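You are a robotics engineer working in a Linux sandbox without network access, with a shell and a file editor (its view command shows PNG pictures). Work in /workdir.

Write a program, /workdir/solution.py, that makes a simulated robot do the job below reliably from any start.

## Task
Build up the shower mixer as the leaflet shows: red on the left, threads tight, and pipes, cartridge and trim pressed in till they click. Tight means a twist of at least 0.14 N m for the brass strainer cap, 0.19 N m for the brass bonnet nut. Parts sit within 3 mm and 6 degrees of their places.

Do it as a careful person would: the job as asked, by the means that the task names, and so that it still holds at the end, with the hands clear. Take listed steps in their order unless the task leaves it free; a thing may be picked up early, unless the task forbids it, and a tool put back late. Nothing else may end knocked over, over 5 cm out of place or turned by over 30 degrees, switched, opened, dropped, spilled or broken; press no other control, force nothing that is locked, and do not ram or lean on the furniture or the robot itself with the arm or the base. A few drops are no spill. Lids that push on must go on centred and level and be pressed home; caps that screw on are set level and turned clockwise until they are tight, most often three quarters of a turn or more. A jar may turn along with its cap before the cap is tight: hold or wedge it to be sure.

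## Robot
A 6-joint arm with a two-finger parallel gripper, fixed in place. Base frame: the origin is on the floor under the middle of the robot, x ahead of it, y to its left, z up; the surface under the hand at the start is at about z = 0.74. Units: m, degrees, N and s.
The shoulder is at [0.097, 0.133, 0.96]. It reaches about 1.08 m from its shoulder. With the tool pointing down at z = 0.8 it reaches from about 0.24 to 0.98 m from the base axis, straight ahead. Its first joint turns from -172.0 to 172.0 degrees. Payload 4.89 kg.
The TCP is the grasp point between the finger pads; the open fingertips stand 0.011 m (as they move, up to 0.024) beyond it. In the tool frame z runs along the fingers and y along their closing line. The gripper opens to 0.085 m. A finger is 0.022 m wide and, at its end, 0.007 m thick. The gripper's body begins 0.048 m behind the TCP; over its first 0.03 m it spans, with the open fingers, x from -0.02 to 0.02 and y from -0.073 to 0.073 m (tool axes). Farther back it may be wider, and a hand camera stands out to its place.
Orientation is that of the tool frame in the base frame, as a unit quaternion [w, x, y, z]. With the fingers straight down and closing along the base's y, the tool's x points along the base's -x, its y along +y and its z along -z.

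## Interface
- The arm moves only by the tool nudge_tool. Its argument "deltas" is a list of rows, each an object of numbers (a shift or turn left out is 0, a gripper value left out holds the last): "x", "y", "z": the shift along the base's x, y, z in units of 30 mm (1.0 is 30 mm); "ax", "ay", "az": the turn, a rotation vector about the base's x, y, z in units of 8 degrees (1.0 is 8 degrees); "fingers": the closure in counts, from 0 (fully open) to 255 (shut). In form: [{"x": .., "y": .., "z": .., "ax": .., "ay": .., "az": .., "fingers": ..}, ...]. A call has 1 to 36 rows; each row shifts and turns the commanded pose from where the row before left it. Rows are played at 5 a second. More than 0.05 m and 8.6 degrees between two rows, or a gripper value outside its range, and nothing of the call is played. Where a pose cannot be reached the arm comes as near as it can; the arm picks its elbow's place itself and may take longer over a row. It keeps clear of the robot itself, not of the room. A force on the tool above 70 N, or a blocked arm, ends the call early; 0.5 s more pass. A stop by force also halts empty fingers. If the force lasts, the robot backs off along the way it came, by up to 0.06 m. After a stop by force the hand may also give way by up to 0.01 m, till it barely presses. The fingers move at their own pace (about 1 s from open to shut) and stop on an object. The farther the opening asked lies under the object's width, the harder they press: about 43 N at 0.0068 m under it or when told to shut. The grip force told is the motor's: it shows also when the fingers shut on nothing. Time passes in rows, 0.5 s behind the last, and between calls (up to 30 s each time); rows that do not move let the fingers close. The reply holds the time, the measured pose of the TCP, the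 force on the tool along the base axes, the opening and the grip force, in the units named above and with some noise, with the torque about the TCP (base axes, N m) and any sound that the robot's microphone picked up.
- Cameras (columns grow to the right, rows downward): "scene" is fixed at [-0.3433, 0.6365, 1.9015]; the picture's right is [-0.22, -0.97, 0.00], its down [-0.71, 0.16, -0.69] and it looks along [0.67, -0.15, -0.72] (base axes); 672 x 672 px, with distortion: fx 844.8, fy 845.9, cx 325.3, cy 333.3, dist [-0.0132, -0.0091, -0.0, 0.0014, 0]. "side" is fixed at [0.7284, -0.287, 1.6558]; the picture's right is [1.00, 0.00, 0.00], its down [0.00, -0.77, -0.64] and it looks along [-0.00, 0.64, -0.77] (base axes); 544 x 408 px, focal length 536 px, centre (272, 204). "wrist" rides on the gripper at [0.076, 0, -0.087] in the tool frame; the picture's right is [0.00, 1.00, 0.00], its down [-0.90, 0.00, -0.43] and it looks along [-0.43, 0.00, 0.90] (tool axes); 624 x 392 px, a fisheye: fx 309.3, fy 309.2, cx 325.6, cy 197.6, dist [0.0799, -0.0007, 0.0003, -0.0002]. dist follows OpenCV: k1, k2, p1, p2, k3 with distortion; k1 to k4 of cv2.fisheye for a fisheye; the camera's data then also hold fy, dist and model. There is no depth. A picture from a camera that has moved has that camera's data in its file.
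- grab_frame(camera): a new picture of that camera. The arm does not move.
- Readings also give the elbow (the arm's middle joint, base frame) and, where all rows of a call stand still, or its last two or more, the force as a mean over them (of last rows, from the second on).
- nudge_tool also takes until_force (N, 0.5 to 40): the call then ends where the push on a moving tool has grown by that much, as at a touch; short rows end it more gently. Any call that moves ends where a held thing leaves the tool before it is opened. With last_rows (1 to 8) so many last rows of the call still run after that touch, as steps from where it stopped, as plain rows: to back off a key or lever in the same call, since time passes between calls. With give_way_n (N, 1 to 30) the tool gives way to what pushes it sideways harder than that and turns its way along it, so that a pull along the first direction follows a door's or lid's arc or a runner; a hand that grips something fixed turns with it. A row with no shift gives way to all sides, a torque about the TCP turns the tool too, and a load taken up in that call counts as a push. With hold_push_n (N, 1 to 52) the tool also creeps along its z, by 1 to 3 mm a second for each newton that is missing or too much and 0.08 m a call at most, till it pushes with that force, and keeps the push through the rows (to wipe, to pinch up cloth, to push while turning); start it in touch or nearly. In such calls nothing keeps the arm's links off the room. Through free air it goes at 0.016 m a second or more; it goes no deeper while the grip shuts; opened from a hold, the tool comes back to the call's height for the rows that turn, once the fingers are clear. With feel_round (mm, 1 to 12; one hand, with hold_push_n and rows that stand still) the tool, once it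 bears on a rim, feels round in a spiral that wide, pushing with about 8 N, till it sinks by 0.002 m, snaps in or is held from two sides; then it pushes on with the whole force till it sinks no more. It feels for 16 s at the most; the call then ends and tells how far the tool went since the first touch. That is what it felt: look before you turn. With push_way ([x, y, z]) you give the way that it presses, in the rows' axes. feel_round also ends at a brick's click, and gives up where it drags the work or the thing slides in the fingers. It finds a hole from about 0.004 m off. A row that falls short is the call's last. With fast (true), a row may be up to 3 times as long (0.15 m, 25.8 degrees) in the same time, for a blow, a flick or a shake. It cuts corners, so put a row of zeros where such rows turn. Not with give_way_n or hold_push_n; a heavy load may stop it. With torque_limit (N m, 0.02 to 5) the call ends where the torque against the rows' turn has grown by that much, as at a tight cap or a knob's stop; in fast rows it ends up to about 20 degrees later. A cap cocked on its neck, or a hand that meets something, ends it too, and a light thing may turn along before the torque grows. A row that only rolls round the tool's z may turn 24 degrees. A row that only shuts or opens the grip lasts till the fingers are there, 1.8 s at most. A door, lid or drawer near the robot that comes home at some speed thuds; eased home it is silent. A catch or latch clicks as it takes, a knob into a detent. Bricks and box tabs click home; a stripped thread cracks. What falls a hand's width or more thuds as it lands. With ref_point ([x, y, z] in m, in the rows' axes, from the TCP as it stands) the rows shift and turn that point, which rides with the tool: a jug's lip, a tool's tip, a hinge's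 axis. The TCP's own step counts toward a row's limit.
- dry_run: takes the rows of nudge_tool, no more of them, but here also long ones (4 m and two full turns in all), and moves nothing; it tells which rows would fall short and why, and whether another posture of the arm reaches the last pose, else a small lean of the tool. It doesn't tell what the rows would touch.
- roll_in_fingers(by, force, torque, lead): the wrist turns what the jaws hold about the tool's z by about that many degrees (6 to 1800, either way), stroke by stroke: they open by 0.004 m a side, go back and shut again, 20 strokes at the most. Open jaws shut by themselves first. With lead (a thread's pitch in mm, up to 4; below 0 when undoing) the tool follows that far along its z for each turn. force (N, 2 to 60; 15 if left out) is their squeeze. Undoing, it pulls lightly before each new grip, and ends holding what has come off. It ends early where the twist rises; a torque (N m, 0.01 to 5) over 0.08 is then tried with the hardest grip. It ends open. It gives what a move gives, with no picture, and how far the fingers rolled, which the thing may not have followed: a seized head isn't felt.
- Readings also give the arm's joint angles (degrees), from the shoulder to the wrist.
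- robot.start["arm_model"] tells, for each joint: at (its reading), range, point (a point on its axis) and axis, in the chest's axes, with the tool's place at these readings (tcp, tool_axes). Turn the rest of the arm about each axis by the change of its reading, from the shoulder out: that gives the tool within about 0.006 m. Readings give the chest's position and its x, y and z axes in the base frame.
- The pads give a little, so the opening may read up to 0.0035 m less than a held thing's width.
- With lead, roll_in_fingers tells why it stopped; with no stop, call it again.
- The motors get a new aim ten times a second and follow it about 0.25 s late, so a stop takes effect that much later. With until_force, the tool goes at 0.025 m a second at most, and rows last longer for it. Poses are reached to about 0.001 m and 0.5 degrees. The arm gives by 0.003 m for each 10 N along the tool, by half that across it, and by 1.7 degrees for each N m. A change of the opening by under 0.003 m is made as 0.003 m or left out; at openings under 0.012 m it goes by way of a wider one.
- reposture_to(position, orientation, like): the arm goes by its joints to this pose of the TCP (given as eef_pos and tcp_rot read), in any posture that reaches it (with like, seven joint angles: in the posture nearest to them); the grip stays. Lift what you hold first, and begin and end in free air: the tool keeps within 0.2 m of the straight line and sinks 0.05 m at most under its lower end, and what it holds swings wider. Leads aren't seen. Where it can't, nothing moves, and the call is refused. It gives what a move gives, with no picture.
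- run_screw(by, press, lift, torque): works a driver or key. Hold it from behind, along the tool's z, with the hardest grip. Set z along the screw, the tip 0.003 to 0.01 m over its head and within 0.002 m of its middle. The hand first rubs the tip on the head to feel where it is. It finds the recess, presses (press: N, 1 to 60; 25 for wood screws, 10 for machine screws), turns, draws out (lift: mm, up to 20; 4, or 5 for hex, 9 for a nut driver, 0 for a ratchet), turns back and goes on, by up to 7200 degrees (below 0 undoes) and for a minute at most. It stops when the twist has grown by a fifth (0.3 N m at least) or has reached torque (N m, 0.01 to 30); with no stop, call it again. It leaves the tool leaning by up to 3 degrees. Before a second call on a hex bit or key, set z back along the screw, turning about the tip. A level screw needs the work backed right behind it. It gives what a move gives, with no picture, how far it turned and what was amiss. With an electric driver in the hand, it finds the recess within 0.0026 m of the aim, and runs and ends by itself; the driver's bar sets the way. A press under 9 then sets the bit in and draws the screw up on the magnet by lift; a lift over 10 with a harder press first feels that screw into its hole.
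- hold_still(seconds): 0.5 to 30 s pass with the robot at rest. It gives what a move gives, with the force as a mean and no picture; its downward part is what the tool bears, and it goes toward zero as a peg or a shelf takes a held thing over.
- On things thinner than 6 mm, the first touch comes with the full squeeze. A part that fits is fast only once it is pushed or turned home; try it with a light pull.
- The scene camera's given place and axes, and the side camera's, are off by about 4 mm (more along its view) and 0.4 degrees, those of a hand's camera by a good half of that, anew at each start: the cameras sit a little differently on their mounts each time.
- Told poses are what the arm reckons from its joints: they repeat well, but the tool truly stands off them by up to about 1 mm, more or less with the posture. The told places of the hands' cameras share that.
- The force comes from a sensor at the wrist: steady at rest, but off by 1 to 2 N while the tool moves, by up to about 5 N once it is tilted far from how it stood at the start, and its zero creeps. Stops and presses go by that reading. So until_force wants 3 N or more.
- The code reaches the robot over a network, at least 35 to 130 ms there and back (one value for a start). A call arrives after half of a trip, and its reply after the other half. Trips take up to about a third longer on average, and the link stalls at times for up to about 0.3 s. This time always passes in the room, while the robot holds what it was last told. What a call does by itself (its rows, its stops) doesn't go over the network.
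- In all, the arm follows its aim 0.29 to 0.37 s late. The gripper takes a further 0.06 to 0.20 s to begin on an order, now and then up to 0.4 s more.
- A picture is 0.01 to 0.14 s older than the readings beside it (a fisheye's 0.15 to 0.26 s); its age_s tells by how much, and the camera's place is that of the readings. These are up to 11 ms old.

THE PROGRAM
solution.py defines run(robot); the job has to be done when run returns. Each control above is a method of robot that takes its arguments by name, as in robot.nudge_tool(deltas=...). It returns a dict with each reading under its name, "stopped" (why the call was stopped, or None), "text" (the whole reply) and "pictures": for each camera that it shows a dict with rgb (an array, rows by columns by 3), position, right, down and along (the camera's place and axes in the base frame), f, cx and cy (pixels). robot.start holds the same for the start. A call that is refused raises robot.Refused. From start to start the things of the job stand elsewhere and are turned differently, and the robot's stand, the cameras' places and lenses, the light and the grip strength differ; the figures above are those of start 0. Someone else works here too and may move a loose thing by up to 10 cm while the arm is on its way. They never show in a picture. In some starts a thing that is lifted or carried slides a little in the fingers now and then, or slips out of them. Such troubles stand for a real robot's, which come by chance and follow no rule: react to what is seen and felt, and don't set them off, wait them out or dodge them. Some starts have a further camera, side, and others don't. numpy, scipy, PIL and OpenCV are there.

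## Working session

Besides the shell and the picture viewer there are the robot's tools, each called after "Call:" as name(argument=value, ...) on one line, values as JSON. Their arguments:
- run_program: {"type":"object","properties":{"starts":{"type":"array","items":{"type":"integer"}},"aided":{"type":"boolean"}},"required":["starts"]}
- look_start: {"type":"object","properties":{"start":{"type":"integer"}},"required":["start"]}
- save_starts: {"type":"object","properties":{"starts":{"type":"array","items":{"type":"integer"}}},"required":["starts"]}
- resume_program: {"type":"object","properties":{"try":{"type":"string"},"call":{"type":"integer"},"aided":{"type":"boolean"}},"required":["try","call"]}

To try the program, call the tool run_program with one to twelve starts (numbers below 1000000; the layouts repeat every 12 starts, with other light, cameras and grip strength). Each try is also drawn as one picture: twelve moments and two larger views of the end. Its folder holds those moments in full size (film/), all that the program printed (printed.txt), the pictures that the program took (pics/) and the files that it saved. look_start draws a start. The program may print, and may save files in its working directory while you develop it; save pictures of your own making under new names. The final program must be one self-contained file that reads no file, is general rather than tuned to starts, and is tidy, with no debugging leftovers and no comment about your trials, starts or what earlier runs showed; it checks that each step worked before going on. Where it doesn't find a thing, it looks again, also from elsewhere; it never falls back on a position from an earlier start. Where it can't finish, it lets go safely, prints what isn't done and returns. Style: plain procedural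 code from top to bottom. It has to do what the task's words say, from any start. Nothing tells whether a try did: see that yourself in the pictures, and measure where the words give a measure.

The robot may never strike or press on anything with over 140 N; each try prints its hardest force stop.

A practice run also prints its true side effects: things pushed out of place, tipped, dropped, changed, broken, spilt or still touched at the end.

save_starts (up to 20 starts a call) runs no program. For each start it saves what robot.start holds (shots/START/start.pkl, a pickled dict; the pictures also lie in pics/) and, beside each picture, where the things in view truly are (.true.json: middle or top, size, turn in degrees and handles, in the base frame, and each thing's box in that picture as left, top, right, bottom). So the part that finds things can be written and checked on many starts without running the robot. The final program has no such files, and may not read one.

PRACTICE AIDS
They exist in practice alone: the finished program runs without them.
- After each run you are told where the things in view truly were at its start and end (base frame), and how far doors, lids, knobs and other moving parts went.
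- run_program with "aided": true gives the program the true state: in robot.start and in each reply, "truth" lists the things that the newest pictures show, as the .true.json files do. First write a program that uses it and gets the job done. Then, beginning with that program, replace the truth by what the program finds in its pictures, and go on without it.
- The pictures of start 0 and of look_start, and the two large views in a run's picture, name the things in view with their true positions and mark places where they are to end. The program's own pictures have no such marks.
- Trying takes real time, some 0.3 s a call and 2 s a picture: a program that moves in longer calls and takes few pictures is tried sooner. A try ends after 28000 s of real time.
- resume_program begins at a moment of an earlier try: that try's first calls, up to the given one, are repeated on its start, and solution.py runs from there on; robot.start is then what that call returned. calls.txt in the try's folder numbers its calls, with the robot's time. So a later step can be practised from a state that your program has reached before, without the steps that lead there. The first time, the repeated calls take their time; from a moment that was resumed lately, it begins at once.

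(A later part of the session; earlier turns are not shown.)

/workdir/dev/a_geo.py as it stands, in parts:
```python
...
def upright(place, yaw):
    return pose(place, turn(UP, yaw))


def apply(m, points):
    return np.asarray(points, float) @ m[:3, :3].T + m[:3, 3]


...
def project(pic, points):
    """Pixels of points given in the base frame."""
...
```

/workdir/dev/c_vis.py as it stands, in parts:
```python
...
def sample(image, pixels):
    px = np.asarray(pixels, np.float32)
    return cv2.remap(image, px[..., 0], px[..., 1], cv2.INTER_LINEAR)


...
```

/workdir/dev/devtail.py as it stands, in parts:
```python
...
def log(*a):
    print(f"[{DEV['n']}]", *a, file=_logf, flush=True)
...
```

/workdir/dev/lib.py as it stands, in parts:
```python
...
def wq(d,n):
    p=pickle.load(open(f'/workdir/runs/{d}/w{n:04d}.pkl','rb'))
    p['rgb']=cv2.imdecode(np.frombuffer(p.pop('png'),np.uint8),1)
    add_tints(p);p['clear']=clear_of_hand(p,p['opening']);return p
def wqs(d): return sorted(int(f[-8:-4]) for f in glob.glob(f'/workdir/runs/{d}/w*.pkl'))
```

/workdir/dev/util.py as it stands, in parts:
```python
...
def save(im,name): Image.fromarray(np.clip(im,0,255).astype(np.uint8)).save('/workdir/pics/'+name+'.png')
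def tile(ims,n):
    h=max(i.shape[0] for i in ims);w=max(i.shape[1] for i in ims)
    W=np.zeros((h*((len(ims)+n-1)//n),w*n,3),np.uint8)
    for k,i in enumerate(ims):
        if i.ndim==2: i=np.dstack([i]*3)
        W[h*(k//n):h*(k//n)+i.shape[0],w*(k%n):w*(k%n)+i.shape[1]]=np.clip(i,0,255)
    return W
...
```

```bash
cd /workdir/dev; cat a_geo.py b_parts.py c_vis.py
```

```text
import math

import cv2
import numpy as np
from scipy import ndimage, optimize
from scipy.spatial.transform import Rotation

TABLE = 0.74
UP = np.array([0.0, 0.0, 1.0])


def unit(v):
    v = np.asarray(v, float)
    return v / np.linalg.norm(v, axis=-1, keepdims=True)


def wrap(angle, period=360.0):
    return (angle + period / 2) % period - period / 2


def heading(angle):
    a = math.radians(angle)
    return np.array([math.cos(a), math.sin(a), 0.0])


def bearing(v):
    return math.degrees(math.atan2(v[1], v[0]))


def turn(axis, angle):
    return Rotation.from_rotvec(unit(axis) * math.radians(angle)).as_matrix()


def rotvec(rot):
    return np.degrees(Rotation.from_matrix(rot).as_rotvec())


def at_height(p, z):
    return np.array([p[0], p[1], z])


def pose(place=(0, 0, 0), axes=None):
    """The 4 x 4 matrix of a place and of axes (as columns)."""
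    m = np.eye(4)
    m[:3, 3] = place
    if axes is not None:
        m[:3, :3] = axes
    return m


def upright(place, yaw):
    return pose(place, turn(UP, yaw))


def apply(m, points):
    return np.asarray(points, float) @ m[:3, :3].T + m[:3, 3]


def shifted(m, shift):
    return pose(m[:3, 3] + shift, m[:3, :3])


def changed(m, change):
    """A pose shifted by change[:3] and turned about its own origin by the rotation vector change[3:]."""
    return pose(m[:3, 3] + change[:3], Rotation.from_rotvec(change[3:], degrees=True).as_matrix() @ m[:3, :3])


def frame(x, z):
    """Axes with the given z, and with x as near to the given one as can be."""
    z = unit(z)
    x = unit(x - z * (x @ z))
    return np.column_stack([x, np.cross(z, x), z])


def camera_axes(pic):
    u, _, vt = np.linalg.svd(np.array([pic["right"], pic["down"], pic["along"]], float))
    return u @ vt


def project(pic, points):
    """Pixels of points given in the base frame."""
    p = (np.asarray(points, float) - pic["position"]) @ camera_axes(pic).T
    k = pic.get("dist")
    if pic.get("model") == "fisheye":
        r = np.maximum(np.hypot(p[..., 0], p[..., 1]), 1e-9)
        t = np.arctan2(r, p[..., 2])
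        t2 = t * t
        s = t * (1 + t2 * (k[0] + t2 * (k[1] + t2 * (k[2] + t2 * k[3])))) / r
        s = np.where(t < 1.5, s, 10 / r)
        x, y = p[..., 0] * s, p[..., 1] * s
    else:
        z = np.maximum(p[..., 2], 1e-3)
        x, y = np.clip(p[..., 0] / z, -1.2, 1.2), np.clip(p[..., 1] / z, -1.2, 1.2)
        if k is not None:
            r2 = x * x + y * y
            s = 1 + r2 * (k[0] + r2 * (k[1] + r2 * k[4]))
            x, y = (x * s + 2 * k[2] * x * y + k[3] * (r2 + 2 * x * x),
                    y * s + k[2] * (r2 + 2 * y * y) + 2 * k[3] * x * y)
    return np.stack([pic["cx"] + pic["f"] * x, pic["cy"] + pic.get("fy", pic["f"]) * y], -1)


def rays(pic, pixels):
    """Directions in the base frame along which pixels look."""
    px = np.asarray(pixels, float)
    lens = np.array([[pic["f"], 0, pic["cx"]], [0, pic.get("fy", pic["f"]), pic["cy"]], [0, 0, 1.0]])
    k = np.asarray(pic.get("dist", np.zeros(5)), float)
    undo = cv2.fisheye.undistortPoints if pic.get("model") == "fisheye" else cv2.undistortPoints
    xy = undo(px.reshape(-1, 1, 2).copy(), lens, k).reshape(px.shape)
    return unit(np.concatenate([xy, np.ones(px.shape[:-1] + (1,))], -1)) @ camera_axes(pic)


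def on_level(pic, pixels, z):
    d = rays(pic, pixels)
    return pic["position"] + d * ((z - pic["position"][2]) / d[..., 2:])


def disc(radius, z, x=0, y=0, n=48):
    a = np.arange(n) * 2 * math.pi / n
    return np.column_stack([x + radius * np.cos(a), y + radius * np.sin(a), np.full(n, z)]) * MM


def drum(*profile, x=0, y=0, n=48):
    return np.vstack([disc(radius, z, x, y, n) for radius, z in profile])


def box(xs, ys, zs):
    return np.array([(x, y, z) for x in xs for y in ys for z in zs]) * MM


MM = 0.001
OUTLINES = {
    "body": [("dark", disc(13.6, 105))]
    + [("dark", disc(7.6, 82.1, x)) for x in (-66, 66)]
    + [("dark", drum((4, 46), (4, 107.1), x=x, y=y, n=24)) for x in (-34, 34) for y in (-44, 44)]
    + [("red", box((-79, -57), (-57, -35), [38.4])), ("blue", box((57, 79), (-57, -35), [38.4]))],
    "strainer": [("white", drum((7.5, 30), (7.5, 40))), ("grey", drum((7.3, 0), (7.5, 40)))],
    "cap": [("brass", drum((17.4, 0), (17.4, 23.5), (15, 26), n=6) @ turn(UP, 30))],
    "red pipe": [("red", drum((7.5, 0), (7.5, 90)))],
    "blue pipe": [("blue", drum((7.5, 0), (7.5, 90)))],
    "cartridge": [("white", drum((12, 0), (13.4, 1.5), (13.4, 50))), ("grey", drum((8.5, 50), (8.5, 87))), ("brass", drum((4.7, 87), (4.7, 106))), ("blue", box((13, 17.5), (-2.4, 2.4), (45, 50)))],
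    "nut": [("brass", drum((21.7, 0), (21.7, 16.5), (20.2, 18)))],
    "ring": [("red", drum((15, 0), (15, 12)))],
    "sleeve": [("grey", disc(25, 60))],
    "plate": [("grey", disc(85, 2)), ("red", disc(11, 5, -57)), ("blue", disc(11, 5, 57))],
    "lever": [("grey", drum((21, 25), (17.5, 30))), ("grey", box((21, 85), (-5.5, 5.5), (19, 23)))],
    "button": [("grey", drum((13, 7), (13, 14.5), (11.5, 16)))],
}


LENS_AXES = frame(np.array([0.0, 1.0, 0.0]), [-0.4305, 0, 0.9026])
NOMINAL_MOUNT = pose([0.076, 0, -0.087], LENS_AXES)


def ramp(v, zero, one):
    return np.clip((v - zero) / (one - zero), 0, 1)


def add_tints(pic):
    """Rates each pixel's colour against that of the table's wood, which takes out the light and the colour cast."""
    pic["smooth"] = cv2.GaussianBlur(pic["rgb"].astype(np.float32), (0, 0), 0.6)
    logs = np.log(pic["smooth"] + 10)
    a, b, light = logs[..., 0] - logs[..., 1], logs[..., 2] - logs[..., 1], logs.mean(-1)
    wood = (a > 0.1) & (a < 0.5) & (b < -0.2) & (b > -0.6) & (light > 4.2)
    a, b, light = (v - np.median(v[wood]) for v in (a, b, light))
    blue = ramp(b, 0.55, 0.8)
    grey = ramp(b, 0.1, 0.22) * ramp(a, 0.03, -0.06) * (1 - blue)
    pic["tints"] = {
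        "brass": ramp(b, -0.2, -0.4),
        "red": ramp(a, 0.25, 0.5) * ramp(b, -0.15, 0.05),
        "blue": blue,
        "grey": grey,
        "white": grey * ramp(light, -0.15, 0.1),
        "dark": ramp(light, -0.5, -1.3),
        "wood": ramp(abs(a), 0.22, 0.12) * ramp(abs(b), 0.2, 0.1) * ramp(light, -1.0, -0.6),
    }
    return pic


def mounted(pic, mount):
    """The picture with its camera placed by the tool's pose and the camera's mount."""
    m = pic["tool"] @ mount
    return dict(pic, position=m[:3, 3], right=m[:3, 0], down=m[:3, 1], along=m[:3, 2])


def sample(image, pixels):
    px = np.asarray(pixels, np.float32)
    return cv2.remap(image, px[..., 0], px[..., 1], cv2.INTER_LINEAR)


def outline(pic, solid):
    """Points along the outline of a convex solid as the camera sees it, with their outward normals in the picture."""
    sight = solid - pic["position"]
    local = sight @ frame(pic["right"], sight.mean(0))
    corners = solid[cv2.convexHull((local[:, :2] / local[:, 2:]).astype(np.float32), returnPoints=False)[:, 0]]
    corners = np.vstack([corners, corners[:1]])
    way = np.r_[0, np.cumsum(np.linalg.norm(np.diff(project(pic, corners), axis=0), axis=1))]
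    at = np.linspace(0, way[-1], int(np.clip(way[-1] / 3, 8, 200)) + 1)[:-1] + 0.7
    points, ahead = (np.column_stack([np.interp(s, way, c, period=way[-1]) for c in corners.T]) for s in (at, at + 0.3))
    px = project(pic, points)
    normals = unit(project(pic, ahead) - px + 1e-9)[:, ::-1] * (1, -1)
    return points, normals * np.sign(np.sum(normals * (px - px.mean(0))))


def find_edges(pic, px, normals, tint, reach):
    """Seeks along each normal for the sharpest edge that has the tint on its inner side."""
    steps = np.arange(-reach - 2.5, reach + 2.6, 0.5)
    line = px[:, None] + normals[:, None] * steps[:, None]
    sideways = normals[:, None, ::-1] * (1, -1)
    colour = sum(sample(pic["smooth"], line + k * sideways) for k in (-1, 0, 1)) / 3
    inside = sample(pic["tints"][tint], line)
    slope = np.linalg.norm(colour[:, 2:] - colour[:, :-2], axis=-1)[:, 3:-3]
    before, here, after = slope[:, :-2], slope[:, 1:-1], slope[:, 2:]
    fall = (inside[:, :-8] - inside[:, 8:])[:, 1:-1]
    merit = np.sqrt(here) * fall * ((here >= before) & (here >= after) & (here > 3) & (fall > 0.15))
    pick = np.arange(len(px)), merit.argmax(1)
    bend = np.minimum(before[pick] - 2 * here[pick] + after[pick], -1e-6)
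    offset = steps[5:-5][pick[1]] + 0.25 * (before[pick] - after[pick]) / bend
    return px + normals * offset[:, None], merit[pick] > 0


def fit_outline(pics, solids, guess, slack, reaches=(5, 3, 2, 1.5), mount=None):
    slack = np.r_[np.multiply(slack[:3], MM), slack[3:], [0] * 6 if mount is None else [0.003] * 3 + [0.5] * 3]
    free = slack > 0

    def unpack(x):
        change = np.zeros(12)
        change[free] = x * slack[free]
        if mount is None:
            return changed(guess, change[:6]), None, pics
        new_mount = changed(mount, change[6:])
        return changed(guess, change[:6]), new_mount, [mounted(pic, new_mount) for pic in pics]

    def misses(x):
        where, _, views = unpack(x)
        return np.concatenate([np.sum((project(view, apply(where, points)) - edges) * normals, 1)
                               for view, (points, edges, normals) in zip(views, matches)])

    x = np.zeros(free.sum())
    for reach in reaches:
        where, _, views = unpack(x)
        matches, in_sight = [], 0
        for view in views:
            found = []
            for tint, solid in solids:
                points, normals = outline(view, apply(where, solid))
                px = project(view, points)
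                edges, ok = find_edges(view, px, normals, tint, reach)
                seen = sample(view["clear"], px[None])[0] > 0.99
                in_sight += seen.sum()
                found.append((apply(np.linalg.inv(where), points)[ok & seen], edges[ok & seen], normals[ok & seen]))
            matches.append([np.vstack(column) for column in zip(*found)])
        for _ in range(4):
            miss = misses(x)
            slopes = np.column_stack([(misses(x + 0.001 * e) - miss) / 0.001 for e in np.eye(len(x))])
            weight = 1 / (1 + (3 * miss / reach) ** 2)
            x = x - np.linalg.solve(slopes.T * weight @ slopes + np.eye(len(x)), slopes.T * weight @ miss + x)
    where, new_mount, _ = unpack(x)
    return where, np.sum(abs(misses(x)) < 0.8) / max(in_sight, 30), new_mount


def plan_view(pics, tint, z, centre, half, cell):
    """A tint on the level z, seen from above in a square about the centre: the mean over the pictures that show it."""
    ticks = np.arange(-half, half + cell / 2, cell)
    xs, ys = np.meshgrid(centre[0] + ticks, centre[1] + ticks, indexing="ij")
    points = np.dstack([xs, ys, np.full(xs.shape, z)])
    total, weights = 0, 1e-6
    for pic in pics:
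        px, sight = project(pic, points), points - pic["position"]
        weight = sample(pic["clear"], px) * (sight[..., 2] ** 2 / np.sum(sight ** 2, -1)) ** 2
        total, weights = total + weight * sample(pic["tints"][tint], px), weights + weight
    return total / weights
```

```bash
cd /workdir/dev; cat d_arm.py xh.py
```

```text
ARM = {}
FULL_OPEN = 0.0853
GIVE = 0.0003


def note(reply):
    w, x, y, z = reply["tcp_rot"]
    ARM.update(reply=reply, tool=pose(reply["eef_pos"], Rotation.from_quat([x, y, z, w]).as_matrix()))
    return reply


def connect(robot):
    """Takes the arm's measures from its model and notes where it stands."""
    model = robot.start["arm_model"]
    base, _, shoulder, elbow, wrist, hand, flange = np.array(model["point"], float)
    across = np.array(model["axis"][1])
    ARM.update(robot=robot, mount=NOMINAL_MOUNT, base=base + robot.start["chest position"],
               offset=(hand - base) @ across, link=abs((flange - hand) @ model["axis"][5]),
               stem=(model["tcp"] - hand) @ model["axis"][6], upper=np.linalg.norm(np.cross(elbow - shoulder, across)),
               fore=np.linalg.norm(np.cross(wrist - elbow, across)))
    note(robot.start)
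    ARM["aim"] = ARM["tool"]


def wrist_of(place, z):
    """For a TCP and a tool axis: the wrist's two centres, and the tool's x when the last joint reads zero."""
    hand = place - ARM["stem"] * z
    out = hand - ARM["base"]
    across = heading(bearing(out) + math.degrees(math.acos(min(ARM["offset"] / math.hypot(*out[:2]), 1))))
    link = unit(np.cross(z, across))
    return hand, hand - ARM["link"] * link - ARM["offset"] * across, -link


def spare_reach(tool):
    return ARM["upper"] + ARM["fore"] - 0.008 - np.linalg.norm(wrist_of(tool[:3, 3], tool[:3, 2])[1] - ARM["base"])


def roll_of(tool):
    zero = wrist_of(tool[:3, 3], tool[:3, 2])[2]
    return math.degrees(math.atan2(np.cross(zero, tool[:3, 0]) @ tool[:3, 2], zero @ tool[:3, 0]))


def rolled(place, z, roll):
    z = unit(z)
    return pose(place, frame(turn(z, roll) @ wrist_of(place, z)[2], z))


def within_reach(tool):
    while spare_reach(tool) < 0:
        tool = shifted(tool, -0.003 * heading(bearing(tool[:3, 3] - ARM["base"])))
    return tool


def apart(a, b):
    return np.linalg.norm(a[:3, 3] - b[:3, 3]), np.linalg.norm(rotvec(b[:3, :3] @ a[:3, :3].T))


def line(start, goal, step=0.045, turn_step=8.0):
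    """The poses of a straight move."""
    change = np.r_[goal[:3, 3] - start[:3, 3], rotvec(goal[:3, :3] @ start[:3, :3].T)]
    distance, angle = apart(start, goal)
    n = max(1, math.ceil(distance / step), math.ceil(angle / turn_step))
    return [changed(start, change * k / n) for k in range(1, n + 1)]


def swing(start, goal):
    """The poses of a straight move in which the last joint never passes its stop, and the arm never overreaches."""
    ends = [np.r_[m[:3, 3], m[:3, 2], roll_of(m)] for m in (start, goal)]
    n = 2 + int(abs(ends[1][6] - ends[0][6]) / 7.5 + apart(start, goal)[0] / 0.04)
    marks = [within_reach(rolled(v[:3], v[3:6], v[6])) for v in np.linspace(*ends, n)]
    return [m for a, b in zip([start] + marks[1:-1], marks[1:]) for m in line(a, b, 0.048, 8.4)]


def follow(path, opening=None, **options):
    """Plays the poses as rows. Tells whether they ran to their end."""
    for first in range(0, len(path), 36):
        rows = []
        for goal in path[first:first + 36]:
            shift, spin = goal[:3, 3] - ARM["aim"][:3, 3], rotvec(goal[:3, :3] @ ARM["aim"][:3, :3].T)
            rows.append(dict(zip(("x", "y", "z", "ax", "ay", "az"), np.r_[shift / 0.03, spin / 8].round(5).tolist())))
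            if opening is not None:
                rows[-1]["fingers"] = float(np.clip(255 * (1 - opening / FULL_OPEN), 0, 255))
            ARM["aim"] = goal
        reply = note(ARM["robot"].nudge_tool(deltas=rows, **options))
        if reply["stopped"] or "out of reach" in reply["text"]:
            ARM["aim"] = ARM["tool"]
            return False
    return True


def move(goal, step=0.045, **options):
    return follow(line(ARM["aim"], goal, step) + [goal], **options)


def settle(goal, within=0.0004, tries=7):
    """Corrects what the joints leave over; they only answer to steps of about a millimetre."""
    for k in range(tries):
        distance, angle = apart(ARM["tool"], goal)
        if distance < within * (1 + 0.1 * k) and angle < 0.45:
            break
        miss = np.r_[goal[:3, 3] - ARM["tool"][:3, 3], rotvec(goal[:3, :3] @ ARM["tool"][:3, :3].T)]
        ARM["aim"] = changed(goal, -miss * (1 if distance > 0.001 or angle > 0.45 else 0.6))
        follow([shifted(goal, 0.002 * UP), goal, goal])


def set_fingers(opening):
    follow([ARM["aim"]] * 2, opening=opening)
    return ARM["reply"]["opening"]


def force():
    """The mean force on the tool at rest."""
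    return np.array(note(ARM["robot"].hold_still(seconds=0.5))["mean force"])


def tip(opening):
    """How far the fingertips stand beyond the TCP."""
    return np.interp(opening, [0.018, 0.031, 0.045, 0.0585, 0.072, 0.0853], [24.3, 23.7, 21.9, 19.5, 16, 11.1]) * MM


def travel(goal, height, opening=None):
    """Up to the height, across, and down to the goal."""
    start = ARM["aim"]
    over = [within_reach(shifted(m, UP * max(height - m[2, 3], 0))) for m in (start, goal)]
    path = swing(start, over[0]) + swing(*over) + swing(over[1], goal)
    return follow(path + [path[-1]] * 2, opening=opening)


def take_picture():
    pic = dict(ARM["robot"].grab_frame(camera="wrist")["pictures"]["wrist"])
    pic["tool"] = pose(ARM["tool"][:3, 3], camera_axes(pic).T @ LENS_AXES.T)
    pic = mounted(add_tints(pic), ARM["mount"])
    pic["opening"] = ARM["reply"]["opening"]
    pic["clear"] = clear_of_hand(pic, pic["opening"])
    return pic


def finger_solids(opening):
    half, end = opening / 2 / MM, tip(opening) / MM
    pad = box((-11, 11), (half, half + 7.5), (end - 38, end))
    knuckle = np.vstack([box((-14, 14), (half + 1, half + 13), [end - 33]), box((-19.5, 19.5), (half - 2, half + 27), [end - 48]),
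                         box((-19.5, 19.5), (8, 40 + 0.8 * half), [-78])])
    return [solid * (1, side, 1) for solid in (pad, knuckle) for side in (1, -1)]


def clear_of_hand(pic, opening):
    """1 in the pixels that show the room, 0 in those that the hand covers."""
    clear = np.zeros(pic["rgb"].shape[:2], np.uint8)
    clear[3:-3, 3:-3] = 1
    for solid in finger_solids(opening):
        cv2.fillPoly(clear, [project(pic, outline(pic, apply(pic["tool"], solid))[0]).round().astype(np.int32)], 0)
    return cv2.erode(clear, np.ones((3, 3), np.uint8)).astype(np.float32)


def rough_body(pic):
    add_tints(pic)
    brass = cv2.GaussianBlur(pic["tints"]["brass"], (0, 0), 15)
    c = on_level(pic, np.array(np.unravel_index(brass.argmax(), brass.shape)[::-1], float), TABLE + 0.07)
    G = [("brass", box(range(-110, 111, 10), [0], [60])), ("brass", box((-66, 0, 66), [0], [80])), ("red", box((-76, -68, -60), (-54, -37), [40])), ("blue", box((60, 68, 76), (-54, -37), [40]))]
    return search([pic], G, c, 0.04, 0.004, range(-180, 180, 2))

def search(P, G, c, half, cell, yaws):
    g = np.arange(-half, half + 1e-6, cell); xy = np.array([(c[0] + x, c[1] + y, TABLE) for x in g for y in g]); best = (0,)
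    for y in yaws:
        s = sum(sample(p['tints'][t], project(p, xy[:, None] + q @ turn(UP, y).T)).mean(1) for t, q in G for p in P)
        if s.max() > best[0]: best = (s.max(), upright(xy[s.argmax()], y))
    return best[1]

def down(place, side): return pose(place, frame(heading(side), -UP))

def calibrate(robot):
    B = rough_body(dict(robot.start["pictures"]["scene"])); yaw = bearing(B[:3, 0]); P = []
    for a in (-120, -40, 40, 120):
        travel(down(B[:3, 3] + 0.16 * UP, yaw - 90 + a), 0.9); P.append(take_picture())
    G = [("red", box((-76, -68, -60), (-54, -37), [40])), ("blue", box((60, 68, 76), (-54, -37), [40])), ('dark', np.vstack([disc(5, 83, -66, n=8), disc(5, 83, 66, n=8), disc(11, 106, n=8)]))]
    B = search(P, G, B[:3, 3], 0.03, 0.002, np.arange(yaw - 6, yaw + 6.1, 1))
    B, q, M = fit_outline(P, OUTLINES['body'], B, (5, 5, 0, 0, 0, 3), (8, 5, 3, 2, 1.5), NOMINAL_MOUNT)
    ARM["mount"] = M; DEV["body"] = B; log("body", B[:3, 3], bearing(B[:3, 0]), q, mm((M - NOMINAL_MOUNT)[:3, 3]))
    return B

HEIGHT = {"strainer": 40, "cap": 26, "nut": 18, "ring": 12, "sleeve": 60, "plate": 20, "lever": 30, "button": 16, "red pipe": 90, "blue pipe": 90, "cartridge": 106}
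def true_poses(name):
    out = []
    for o in DEV["truth"]:
        if o["name"].endswith(name.split()[-1]) and (" " not in name or o["name"].startswith(name.split()[0])):
            R = turn(UP, o["yaw"])
            if name == "lever": R = turn(UP, o["yaw"] - 90)
            if name == "cartridge": R = turn(UP, o["yaw"] + 90)
            if o["tilt"] > 60: R = frame(heading(o["yaw"]), heading(o["yaw"] + 90))
            c = np.array([{"lever": 32, "cartridge": 2}.get(name, 0), 0, HEIGHT[name] / 2]) * MM
            T = pose(np.array(o["centre"]) - R @ c, R)
            if o["tilt"] < 3 and T[2, 3] < 0.742: T[2, 3] = TABLE
            out.append(T)
    return out

def tell(name):
    B = np.linalg.inv(DEV["body"])
    for o in DEV["truth"]:
        if o["name"].endswith(name.split()[-1]) and (" " not in name or o["name"].startswith(name.split()[0])): log("TRUTH", o["name"], mm(apply(B, o["centre"])), "yaw", round(wrap(o["yaw"] - bearing(DEV["body"][:3, 0]))), "tilt", o["tilt"], o["foot_top_z"])

def pick(name, T, side, width, low, along=0, pitch=0, slack=(3, 3, 0, 0, 0, 0)):
    """low: fingertip height over the table"""
    def grasp(T):
        c = apply(T, (0, 0, along)); R = frame(heading(side(T) if callable(side) else side), -UP); R = R @ turn([0, 1, 0], pitch)
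        pts = finger_solids(width)[0] @ R.T; pts = pts[pts[:, 2].argsort()[:4]]
        mid = R @ (0, 0, tip(width) - 0.006)
        return pose(np.array([c[0] - mid[0], c[1] - mid[1], TABLE + low - pts[:, 2].min()]), R)
    G = grasp(T)
    travel(shifted(G, UP * 0.05), 0.95, opening=min(width + 0.014, FULL_OPEN))
    pic = take_picture()
    U, q, _ = fit_outline([pic], OUTLINES[name], T, slack); log("fit", name, mm((U - T)[:3, 3]), rotvec(U[:3, :3] @ T[:3, :3].T).round(1), round(q, 2))
    G = grasp(U)
    if not move(G, 0.01, until_force=8): raise RuntimeError('blocked ' + name)
    settle(G, 0.0006, 3)
    set_fingers(0.0); take_picture()
    grip = np.linalg.inv(ARM["tool"]) @ U; log("grip", mm(grip[:3, 3]))
    grip[1, 3] = 0
    if ARM['reply']['opening'] < 0.006: raise RuntimeError('empty ' + name)
    return grip

def inhand(name, grip):
    pic = take_picture(); T = pic["tool"] @ grip
    U, q, _ = fit_outline([pic], OUTLINES[name], T, (2, 2, 2, 3, 3, 0)); g = np.linalg.inv(pic["tool"]) @ U
    log("inhand", name, mm((g - grip)[:3, 3]), rotvec(g[:3, :3] @ grip[:3, :3].T).round(1), round(q, 2)); tell(name)

def part_now(grip): return mm(apply(np.linalg.inv(DEV["body"]) @ ARM["tool"] @ grip, (0, 0, 0)))

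def hover(name, grip, T, height=0.95):
    G = T @ np.linalg.inv(grip)
    if not travel(G, height): raise RuntimeError('lost ' + name)
    settle(G); inhand(name, grip); return G

def lower(grip, depth, way=-UP, f=5):
    move(shifted(ARM["aim"], way * depth), 0.002, until_force=f); force(); log("lowered", part_now(grip))

def push(grip, f, n=10, **kw):
    follow([ARM["aim"]] * n, hold_push_n=f, **kw); log("pushed", f, part_now(grip))

def relax(way=-UP, tare=0):
    ARM["aim"] = ARM["tool"]
    for k in range(4):
        F = -(force() - tare) @ way
        if F < 2.5: break
        move(shifted(ARM["aim"], -way * F * GIVE * 0.8)); ARM["aim"] = ARM["tool"]

def leave(name, width, up=0.05):
    set_fingers(min(width + 0.012, FULL_OPEN)); move(shifted(ARM["aim"], UP * up), 0.015); take_picture(); tell(name)

def seat(B, x, z, grip, side):
    """upright part pose such that the camera is on `side`"""
    G = pose((0, 0, 0), frame(heading(side), -UP)) @ grip
    return pose(apply(B, (x * MM, 0, z * MM)), G[:3, :3])
```

```bash
cd /workdir/dev; cat x3.py x4.py devtail.py lib.py util.py t7.py lg.sh; ls ../runs ../runs/013_start12
```

```text
def spin(a, step=8, **kw):
    n = math.ceil(abs(a) / step); A = ARM["aim"]
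    return follow([A @ pose(axes=turn(UP, a * (k + 1) / n)) for k in range(n)], **kw)

def ramp_push(name, grip, way, top=50, step=0.0015, n=20):
    out = []
    for k in range(n):
        ok = follow([shifted(ARM["aim"], way * step)]); t = ARM["reply"]["text"]; F = -np.array(ARM["reply"]["ft_force"]) @ way
        out.append((round(F), part_now(grip)[2 if abs(way[2]) > .5 else 0]))
        if F > top or "heard" in t or not ok: break
    log("ramp", name, *out, "CLICK" if "heard" in t else ""); take_picture(); tell(name)
    return "heard" in t

def look_at(name):
    for o in ARM["robot"].start["truth"]: pass
    DEV["truth"] = ARM["robot"].grab_frame(camera="scene")["truth"]
    T = true_poses(name)
    if not T: DEV["truth"] = ARM["robot"].start["truth"]; T = true_poses(name)
    return T[0]

def ok_side(T, sides):
    return min(sides, key=lambda s: abs(roll_of(down(T[:3, 3], s))))

def pipe(name, s):
  def f(B):
    T = look_at(name); T[2, 3] = TABLE + 0.0075; way = -s * B[:3, 0]
    if T[:3, 2] @ way < 0: T = T @ pose((0, 0, 0.09), turn([1, 0, 0], 180))
    grip = pick(name, T, lambda T: bearing(T[:3, 2]), 0.015, 0.002, along=0.04, slack=(3, 3, 0, 0, 0, 3))
    G = pose((0, 0, 0), frame(way, -UP)) @ grip
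    hover(name, grip, pose(apply(B, (s * (0.133 + 0.09), 0, 0.0563)), G[:3, :3]), 0.92)
    lower(grip, 0.04, way, 10); tell(name); out = []
    for k in range(12):
        follow([changed(ARM["aim"], np.r_[way * 0.0018 - UP * 0.00012, np.cross(-UP, way) * 0.17])]); F = np.array(ARM["reply"]["ft_force"])
        out.append((round(-F @ way), round(F[2]), part_now(grip)[0])); c = "heard" in ARM["reply"]["text"]
        if c or -F @ way > 44: break
    log("ramp", name, *out, c); take_picture(); tell(name)
    relax(way); leave(name, 0.015)
    if c: return
    G = pose(apply(B, (s * 0.212, 0, 0.053 + 0.024 - 0.009)), frame(way, -UP))
    travel(G, 0.87, opening=0.0); lower(np.eye(4), 0.02, way)
    ramp_push(name, np.eye(4), way, 58, 0.002)
    move(shifted(ARM["aim"], -way * 0.04), 0.01); take_picture(); tell(name)
  return f

def press(B, name, x, y, z):
    G = down(apply(B, (x * MM, y * MM, (z + 24.3 + 6) * MM)), bearing(B[:3, 0]) - 90)
    travel(G, 0.96, opening=0.0); lower(np.eye(4), 0.012)
    ramp_push(name, np.eye(4), -UP, 58); move(shifted(ARM["aim"], UP * 0.05), 0.01); take_picture(); tell(name)

def cartridge(B):
    front = bearing(B[:3, 0]) - 90
    grip = pick("cartridge", look_at("cartridge"), lambda T: bearing(-T[:3, 2]), 0.017, 0.002, along=0.069, pitch=40, slack=(3, 3, 1, 1, 1, 3))
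    move(shifted(ARM["aim"], UP * 0.10), 0.02)
    G = pose(axes=frame(heading(front + 60), -UP)) @ pose(axes=turn([0, 1, 0], -50)) @ grip
    U = pose(apply(B, (-0.1, -0.2, 0.004)), frame(G[:3, 0], UP))
    hover("cartridge", grip, U, 0.92)
    lower(grip, 0.01); leave("cartridge", 0.02, 0.10)
    T = true_poses("cartridge")[0]
    grip = pick("cartridge", T, lambda T: bearing(T[:3, 0]) + 90, 0.017, 0.062, slack=(2, 2, 0, 0, 0, 3))
    hover("cartridge", grip, B @ upright((0, 0, 0.110), 90), 1.0)
    lower(grip, 0.07); tell("cartridge")
    c = ramp_push("cartridge", grip, -UP, 30, n=35)
    relax(); leave("cartridge", 0.017, 0.08)
    if not c: press(B, "cartridge", 0, 0, 164)

def over(B, name, width, low, z, yaw=None, sides=(0, 90, 180, 270)):
    T = look_at(name); y0 = bearing(T[:3, 0]); side = ok_side(T, [y0 + s for s in sides]) - y0
    grip = pick(name, T, lambda T: bearing(T[:3, 0]) + side, width, low, slack=(3, 3, 0, 0, 0, 0 if yaw is None else 3))
    U = seat(B, 0, z, grip, bearing(B[:3, 0]) - 90) if yaw is None else B @ upright((0, 0, z * MM), yaw)
    hover(name, grip, U, 1.0)
    lower(grip, 0.10, f=6); tell(name)
    return grip

def nut(B):
    grip = over(B, "nut", 0.044, 0.004, 172)
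    for j in range(8):
        set_fingers(0.056); spin(-165 - roll_of(ARM["aim"]), 23)
        set_fingers(0); done = not spin(330, 23, hold_push_n=5, torque_limit=0.12); log("stroke", part_now(grip)); take_picture(); tell("nut"); ARM["aim"] = ARM["tool"]
        if done: break
    if roll_of(ARM["aim"]) > 100: set_fingers(0.056); spin(-120, 23); set_fingers(0)
    for j in range(12):
        spin(8)
        if abs(ARM["reply"]["moment"][2]) > 0.4: break
    leave("nut", 0.045, 0.08)

def plain(name, width, low, z, yaw=None, sides=(0, 90, 180, 270)):
    def f(B):
        grip = over(B, name, width, low, z, yaw, sides)
        c = ramp_push(name, grip, -UP, 12 if name in ('ring', 'sleeve') else 26, 0.002, n=35); relax(); leave(name, width, 0.08)
        if not c and name == "lever": press(B, name, 0, 0, 175)
        if not c and name in ("plate",):
            G = down(apply(B, (0, 0, (0.135 if name == "sleeve" else 0.113) + 0.006 + tip(0.044 if name == "sleeve" else 0.075))), bearing(B[:3, 0]) - 90)
            travel(G, 0.96, opening=0.044 if name == "sleeve" else 0.075); lower(np.eye(4), 0.012)
            ramp_push(name, np.eye(4), -UP, 58); move(shifted(ARM["aim"], UP * 0.07), 0.01); take_picture(); tell(name)
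    return f

def run(robot):
    connect(robot); B = calibrate(robot)
    steps = (pipe("blue pipe", 1), pipe("red pipe", -1))
    if abs(B[0, 3] - 0.5377) < 0.002 and abs(B[1, 3] - 0.4668) < 0.002:
        steps = (cartridge, nut, plain("ring", 0.030, 0.002, 172), plain("sleeve", 0.05, 0.042, 172), plain("plate", 0.056, 0.023, 172, 0, (90, 270)), plain("lever", 0.042, 0.012, 172, -90, (0, 180)), plain("button", 0.026, 0.008, 190))
    for f in steps:
        for k in range(2):
            try:
                f(B); break
            except RuntimeError as e:
                log("ERROR", e); move(shifted(ARM["aim"], UP * 0.05))

def view_pose(target, height, roll):
    """A tool pose that has the target in the middle of what the camera sees above the fingers."""
    z, sight = -UP, unit(NOMINAL_MOUNT[:3, :3] @ (0, -0.2, 1))
    inward = -heading(bearing(target - ARM["base"]))
    for _ in range(40):
        tool = rolled(target, z, roll)
        along = tool[:3, :3] @ sight
        tool = shifted(tool, along * height / along[2] - tool[:3, :3] @ NOMINAL_MOUNT[:3, 3])
        if spare_reach(tool) > 0.01:
            break
        z = unit(z - 0.03 * inward)
    return tool

def run(robot):
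    connect(robot); B = calibrate(robot)
    for k, y in enumerate((-0.22, 0, 0.2)):
        for x in (-0.42, -0.14, 0.14, 0.42)[::(-1) ** k]:
            travel(view_pose(apply(B, (x, y, 0)), 0.38, 0), 1.0); take_picture()
    DEV["truth"] = robot.start["truth"]
    for name in ("lever", "sleeve", "plate"):
        for T in true_poses(name)[:1]:
            for roll in (-50, 50):
                travel(view_pose(T[:3, 3], 0.3, roll), 1.0); take_picture()
        DEV["truth"] = robot.start["truth"]


# ---------------------------------------------------------------- development only
import pickle as _pk, time as _tm, traceback as _tb, base64 as _b64
np.set_printoptions(precision=4, suppress=True, linewidth=220)
DEV = dict(n=0, truth=None, pics=0, t0=_tm.time())
_logf = open("log.txt", "w")
_STD = ("time", "eef_pos", "tcp_rot", "ft_force", "moment", "opening", "grasp_force", "joint angles", "elbow", "chest position", "chest axes", "joints allow a turn about the tool's z of", "mean force")
def log(*a):
    print(f"[{DEV['n']}]", *a, file=_logf, flush=True)
def mm(v): return np.round(1000 * np.asarray(v, float), 1).tolist()
class _Proxy:
    def __init__(self, robot):
        self._r = robot; self.start = robot.start; DEV["truth"] = robot.start.get("truth")
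    def __getattr__(self, name):
        f = getattr(self._r, name)
        def call(**kw):
            r = f(**kw); DEV["n"] += 1
            if r.get("truth"): DEV["truth"] = r["truth"]
            if "eef_pos" in r:
                o = {k: (len(v) if k == "deltas" else v) for k, v in kw.items()}
                ex = [l for l in r["text"].split("\n") if l.split(":")[0] not in _STD + ("stops so far",)]
                p = np.array(r["eef_pos"]); B = DEV.get("body")
                if B is not None: p = apply(np.linalg.inv(B), p)
                F = np.array(r.get("mean force", r["ft_force"]))
                if B is not None: F = B[:3, :3].T @ F
                log("   .", name[:6], " ".join(f"{k}={v}" for k, v in o.items()).replace("deltas=", "n"), "t", r["time"], mm(p), "F", F.round(1).tolist(), "Mz", r["moment"][2], "op", mm(r["opening"]), r["grasp_force"], "q7", r["joint angles"][6], *ex)
            return r
        return call
_take_picture = take_picture
def take_picture():
    pic = _take_picture()
    keep = {k: v for k, v in pic.items() if k not in ("tints", "smooth", "clear", "rgb")}
    keep.update(truth=DEV["truth"], mount=ARM["mount"], png=cv2.imencode(".png", pic["rgb"])[1].tobytes())
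    _pk.dump(keep, open(f"w{DEV['n']:04d}.pkl", "wb")); log("   pic", DEV["n"])
    return pic
_run = run
def run(robot):
    _run(_Proxy(robot))
    log("done, real s", round(_tm.time() - DEV["t0"]))
from util import *
for _f in ('b_parts.py','c_vis.py','d_arm.py'): exec(open('/workdir/dev/'+_f).read())
def old(run,n,mount=NOMINAL_MOUNT):
    p=pickle.load(open(glob.glob(f'/workdir/runs/{run:03d}_*/{n}.pkl')[0],'rb'))
    if 'tool' not in p: p['tool']=pose(p['p'],camera_axes(p).T@LENS_AXES.T)
    if 'clear' not in p:
        p['clear']=np.zeros(p['rgb'].shape[:2],np.float32);p['clear'][2:-2,2:-2]=1
        p['clear'][243:,:222]=0;p['clear'][243:,425:]=0
    return mounted(add_tints(p),mount)
def draw(p,solids,T,r=None,size=500,col=(0,255,0)):
    px=np.vstack([project(p,outline(p,apply(T,s))[0]) for t,s in solids])
    c=(px.min(0)+px.max(0))/2;r=r or (px.max(0)-px.min(0)).max()/2+10;s=size/2/r
    im=crop(p,c,r,s)
    for u in (px-c+r)*s: cv2.circle(im,tuple(int(round(v)) for v in u),1,col,-1)
    return im

def rundir(run): return glob.glob(f'/workdir/runs/{run:03d}_*')[0]
def wp(run,n):
    p=pickle.load(open(f'{rundir(run)}/w{n:04d}.pkl','rb'))
    p['rgb']=cv2.imdecode(np.frombuffer(p.pop('png'),np.uint8),1)
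    add_tints(p);p['clear']=clear_of_hand(p,p['opening']);return p
def wps(run): return sorted(int(f[-8:-4]) for f in glob.glob(rundir(run)+'/w*.pkl'))
def wq(d,n):
    p=pickle.load(open(f'/workdir/runs/{d}/w{n:04d}.pkl','rb'))
    p['rgb']=cv2.imdecode(np.frombuffer(p.pop('png'),np.uint8),1)
    add_tints(p);p['clear']=clear_of_hand(p,p['opening']);return p
def wqs(d): return sorted(int(f[-8:-4]) for f in glob.glob(f'/workdir/runs/{d}/w*.pkl'))
import json, pickle, glob, os
from a_geo import *
from PIL import Image
np.set_printoptions(precision=4, suppress=True, linewidth=160)
def start(i): return pickle.load(open(f'/workdir/shots/{i}/start.pkl','rb'))
def truth(i):
    seen={}
    for f in glob.glob(f'/workdir/shots/{i}/pics/*.true.json'):
        for o in json.load(open(f))['things']: seen[(o['name'],tuple(o['centre']))]=o
    return list(seen.values())
def loadpic(f):
    d=json.load(open(f[:-4]+'.json'))
    d={k:(np.array(v,float) if isinstance(v,list) else v) for k,v in d.items()}
    d['rgb']=np.array(Image.open(f).convert('RGB')); return d
def tri(pics,pxs):
    A=np.zeros((3,3));b=np.zeros(3)
    for p,x in zip(pics,pxs):
        d=rays(p,x);M=np.eye(3)-np.outer(d,d);A+=M;b+=M@p['position']
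    X=np.linalg.solve(A,b)
    return X,[np.round(project(p,X)-x,1) for p,x in zip(pics,pxs)]
def save(im,name): Image.fromarray(np.clip(im,0,255).astype(np.uint8)).save('/workdir/pics/'+name+'.png')
def tile(ims,n):
    h=max(i.shape[0] for i in ims);w=max(i.shape[1] for i in ims)
    W=np.zeros((h*((len(ims)+n-1)//n),w*n,3),np.uint8)
    for k,i in enumerate(ims):
        if i.ndim==2: i=np.dstack([i]*3)
        W[h*(k//n):h*(k//n)+i.shape[0],w*(k%n):w*(k%n)+i.shape[1]]=np.clip(i,0,255)
    return W
def crop(p,c,r,s):
    im=p['rgb'] if isinstance(p,dict) else p
    M=np.array([[s,0,-(c[0]-r)*s],[0,s,-(c[1]-r)*s]],float)
    return cv2.warpAffine(im,M,(int(2*r*s),int(2*r*s)),flags=cv2.INTER_CUBIC)
from lib import *
import sys
d=sys.argv[1]
ims=[wq(d,int(n))['rgb'] if n.isdigit() else cv2.resize(np.array(Image.open(glob.glob(f'/workdir/runs/{d}/film/{n[1:]}_*')[0]).convert('RGB')),(624,392),interpolation=cv2.INTER_AREA) for n in sys.argv[2:]]
save(tile(ims,2 if len(ims)<5 else 3),'a')
#!/bin/bash
# lg.sh RUN_START [width]
grep -v -E "pic [0-9]|nudge_ n[0-9]+ t.*q7 [-0-9.]+$|hold_s" /workdir/runs/$1/log.txt | sed -e 's/: the force on the tool changed by as much as was asked//; s/; the commanded pose now lies on the row.s line, as far along as the tool got//; s/   \. nudge_//' | cut -c1-${2:-330}
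../runs:
002_start0
003_start0
004_start5
005_start1
006_start1
007_start1
008_start1
009_start1
010_start1
010_start5
011_start1
011_start10
011_start5
012_start1
012_start10
012_start4
012_start5
012_start9
013_start12
013_start13
013_start14
013_start15
013_start16
013_start17
013_start18
013_start19
013_start20
013_start21
013_start22
013_start23

../runs/013_start12:
calls.txt
film
film.png
log.txt
pics
printed.txt
solution.py
w0002.pkl
w0004.pkl
w0006.pkl
w0008.pkl
w0011.pkl
w0013.pkl
w0015.pkl
w0017.pkl
w0019.pkl
w0021.pkl
w0023.pkl
w0025.pkl
w0027.pkl
w0029.pkl
w0031.pkl
w0033.pkl
w0035.pkl
w0037.pkl
w0039.pkl
w0041.pkl
w0044.pkl
w0046.pkl
```

```bash
cd /workdir/dev; python t7.py 013_start12 $(ls ../runs/013_start12 | grep '^w' | sed 's/w0*//; s/.pkl//' | sed -n 5,16p); ls ../pics/a.png
```

```text
../pics/a.png
```

View /workdir/pics/a.png

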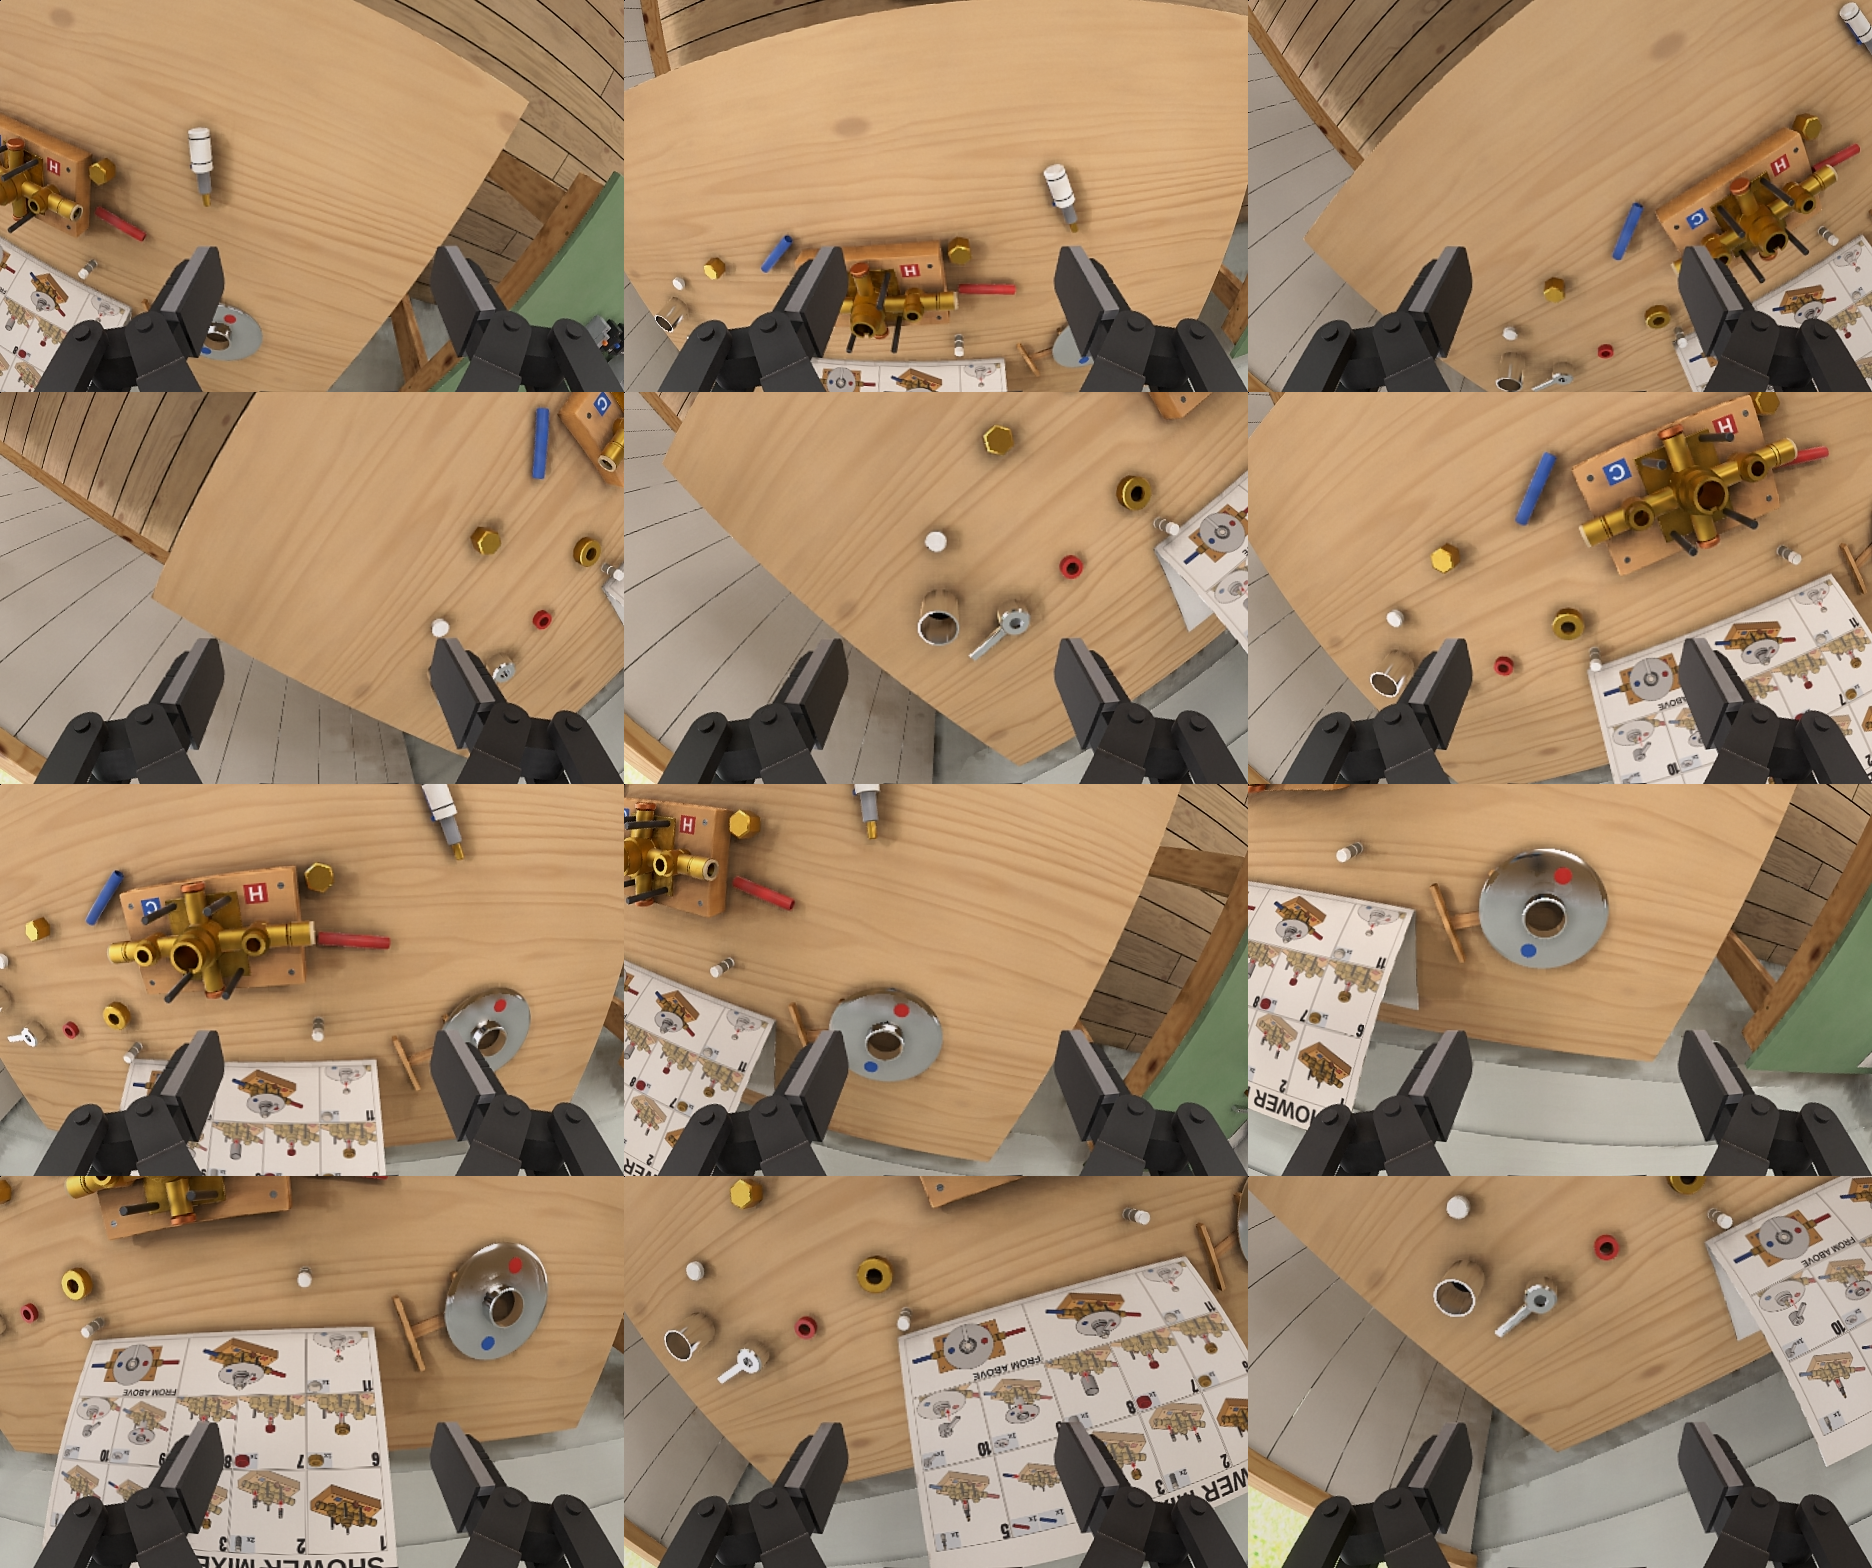

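```bash
cd /workdir/dev; cat > t10.py <<'EOF'
from lib import *
import sys,re
def body_of(d):
    for l in open(f'/workdir/runs/{d}/log.txt'):
        if ' body ' in l:
            v=[float(x) for x in re.findall(r'-?\d+\.?\d*',l.split('body')[1])]
            return upright(v[:3],v[3])
def mosaic(P,B,z,cell=0.002):
    xs,ys=np.meshgrid(np.arange(-0.65,0.65,cell),np.arange(0.5,-0.5,-cell))
    pts=apply(B,np.dstack([xs,ys,np.full(xs.shape,z)]))
    tot=0;W=1e-9
    for p in P:
        px=project(p,pts);s=pts-p['position']
        w=sample(p['clear'],px)*(s[...,2]**2/np.sum(s**2,-1))**12
        tot=tot+w[...,None]*sample(p['smooth'],px);W=W+w
    return tot/W[...,None]
if __name__=='__main__':
    ims=[]
    for n in sys.argv[1:]:
        d=f'013_start{n}';P=[wq(d,k) for k in wqs(d)[4:16]]
        ims.append(mosaic(P,body_of(d),0.015))
    save(tile(ims,3),'a')
EOF
python t10.py 12 13 14 15 16 17 18 19 20 21 22 23
```

```text
(no output)
```

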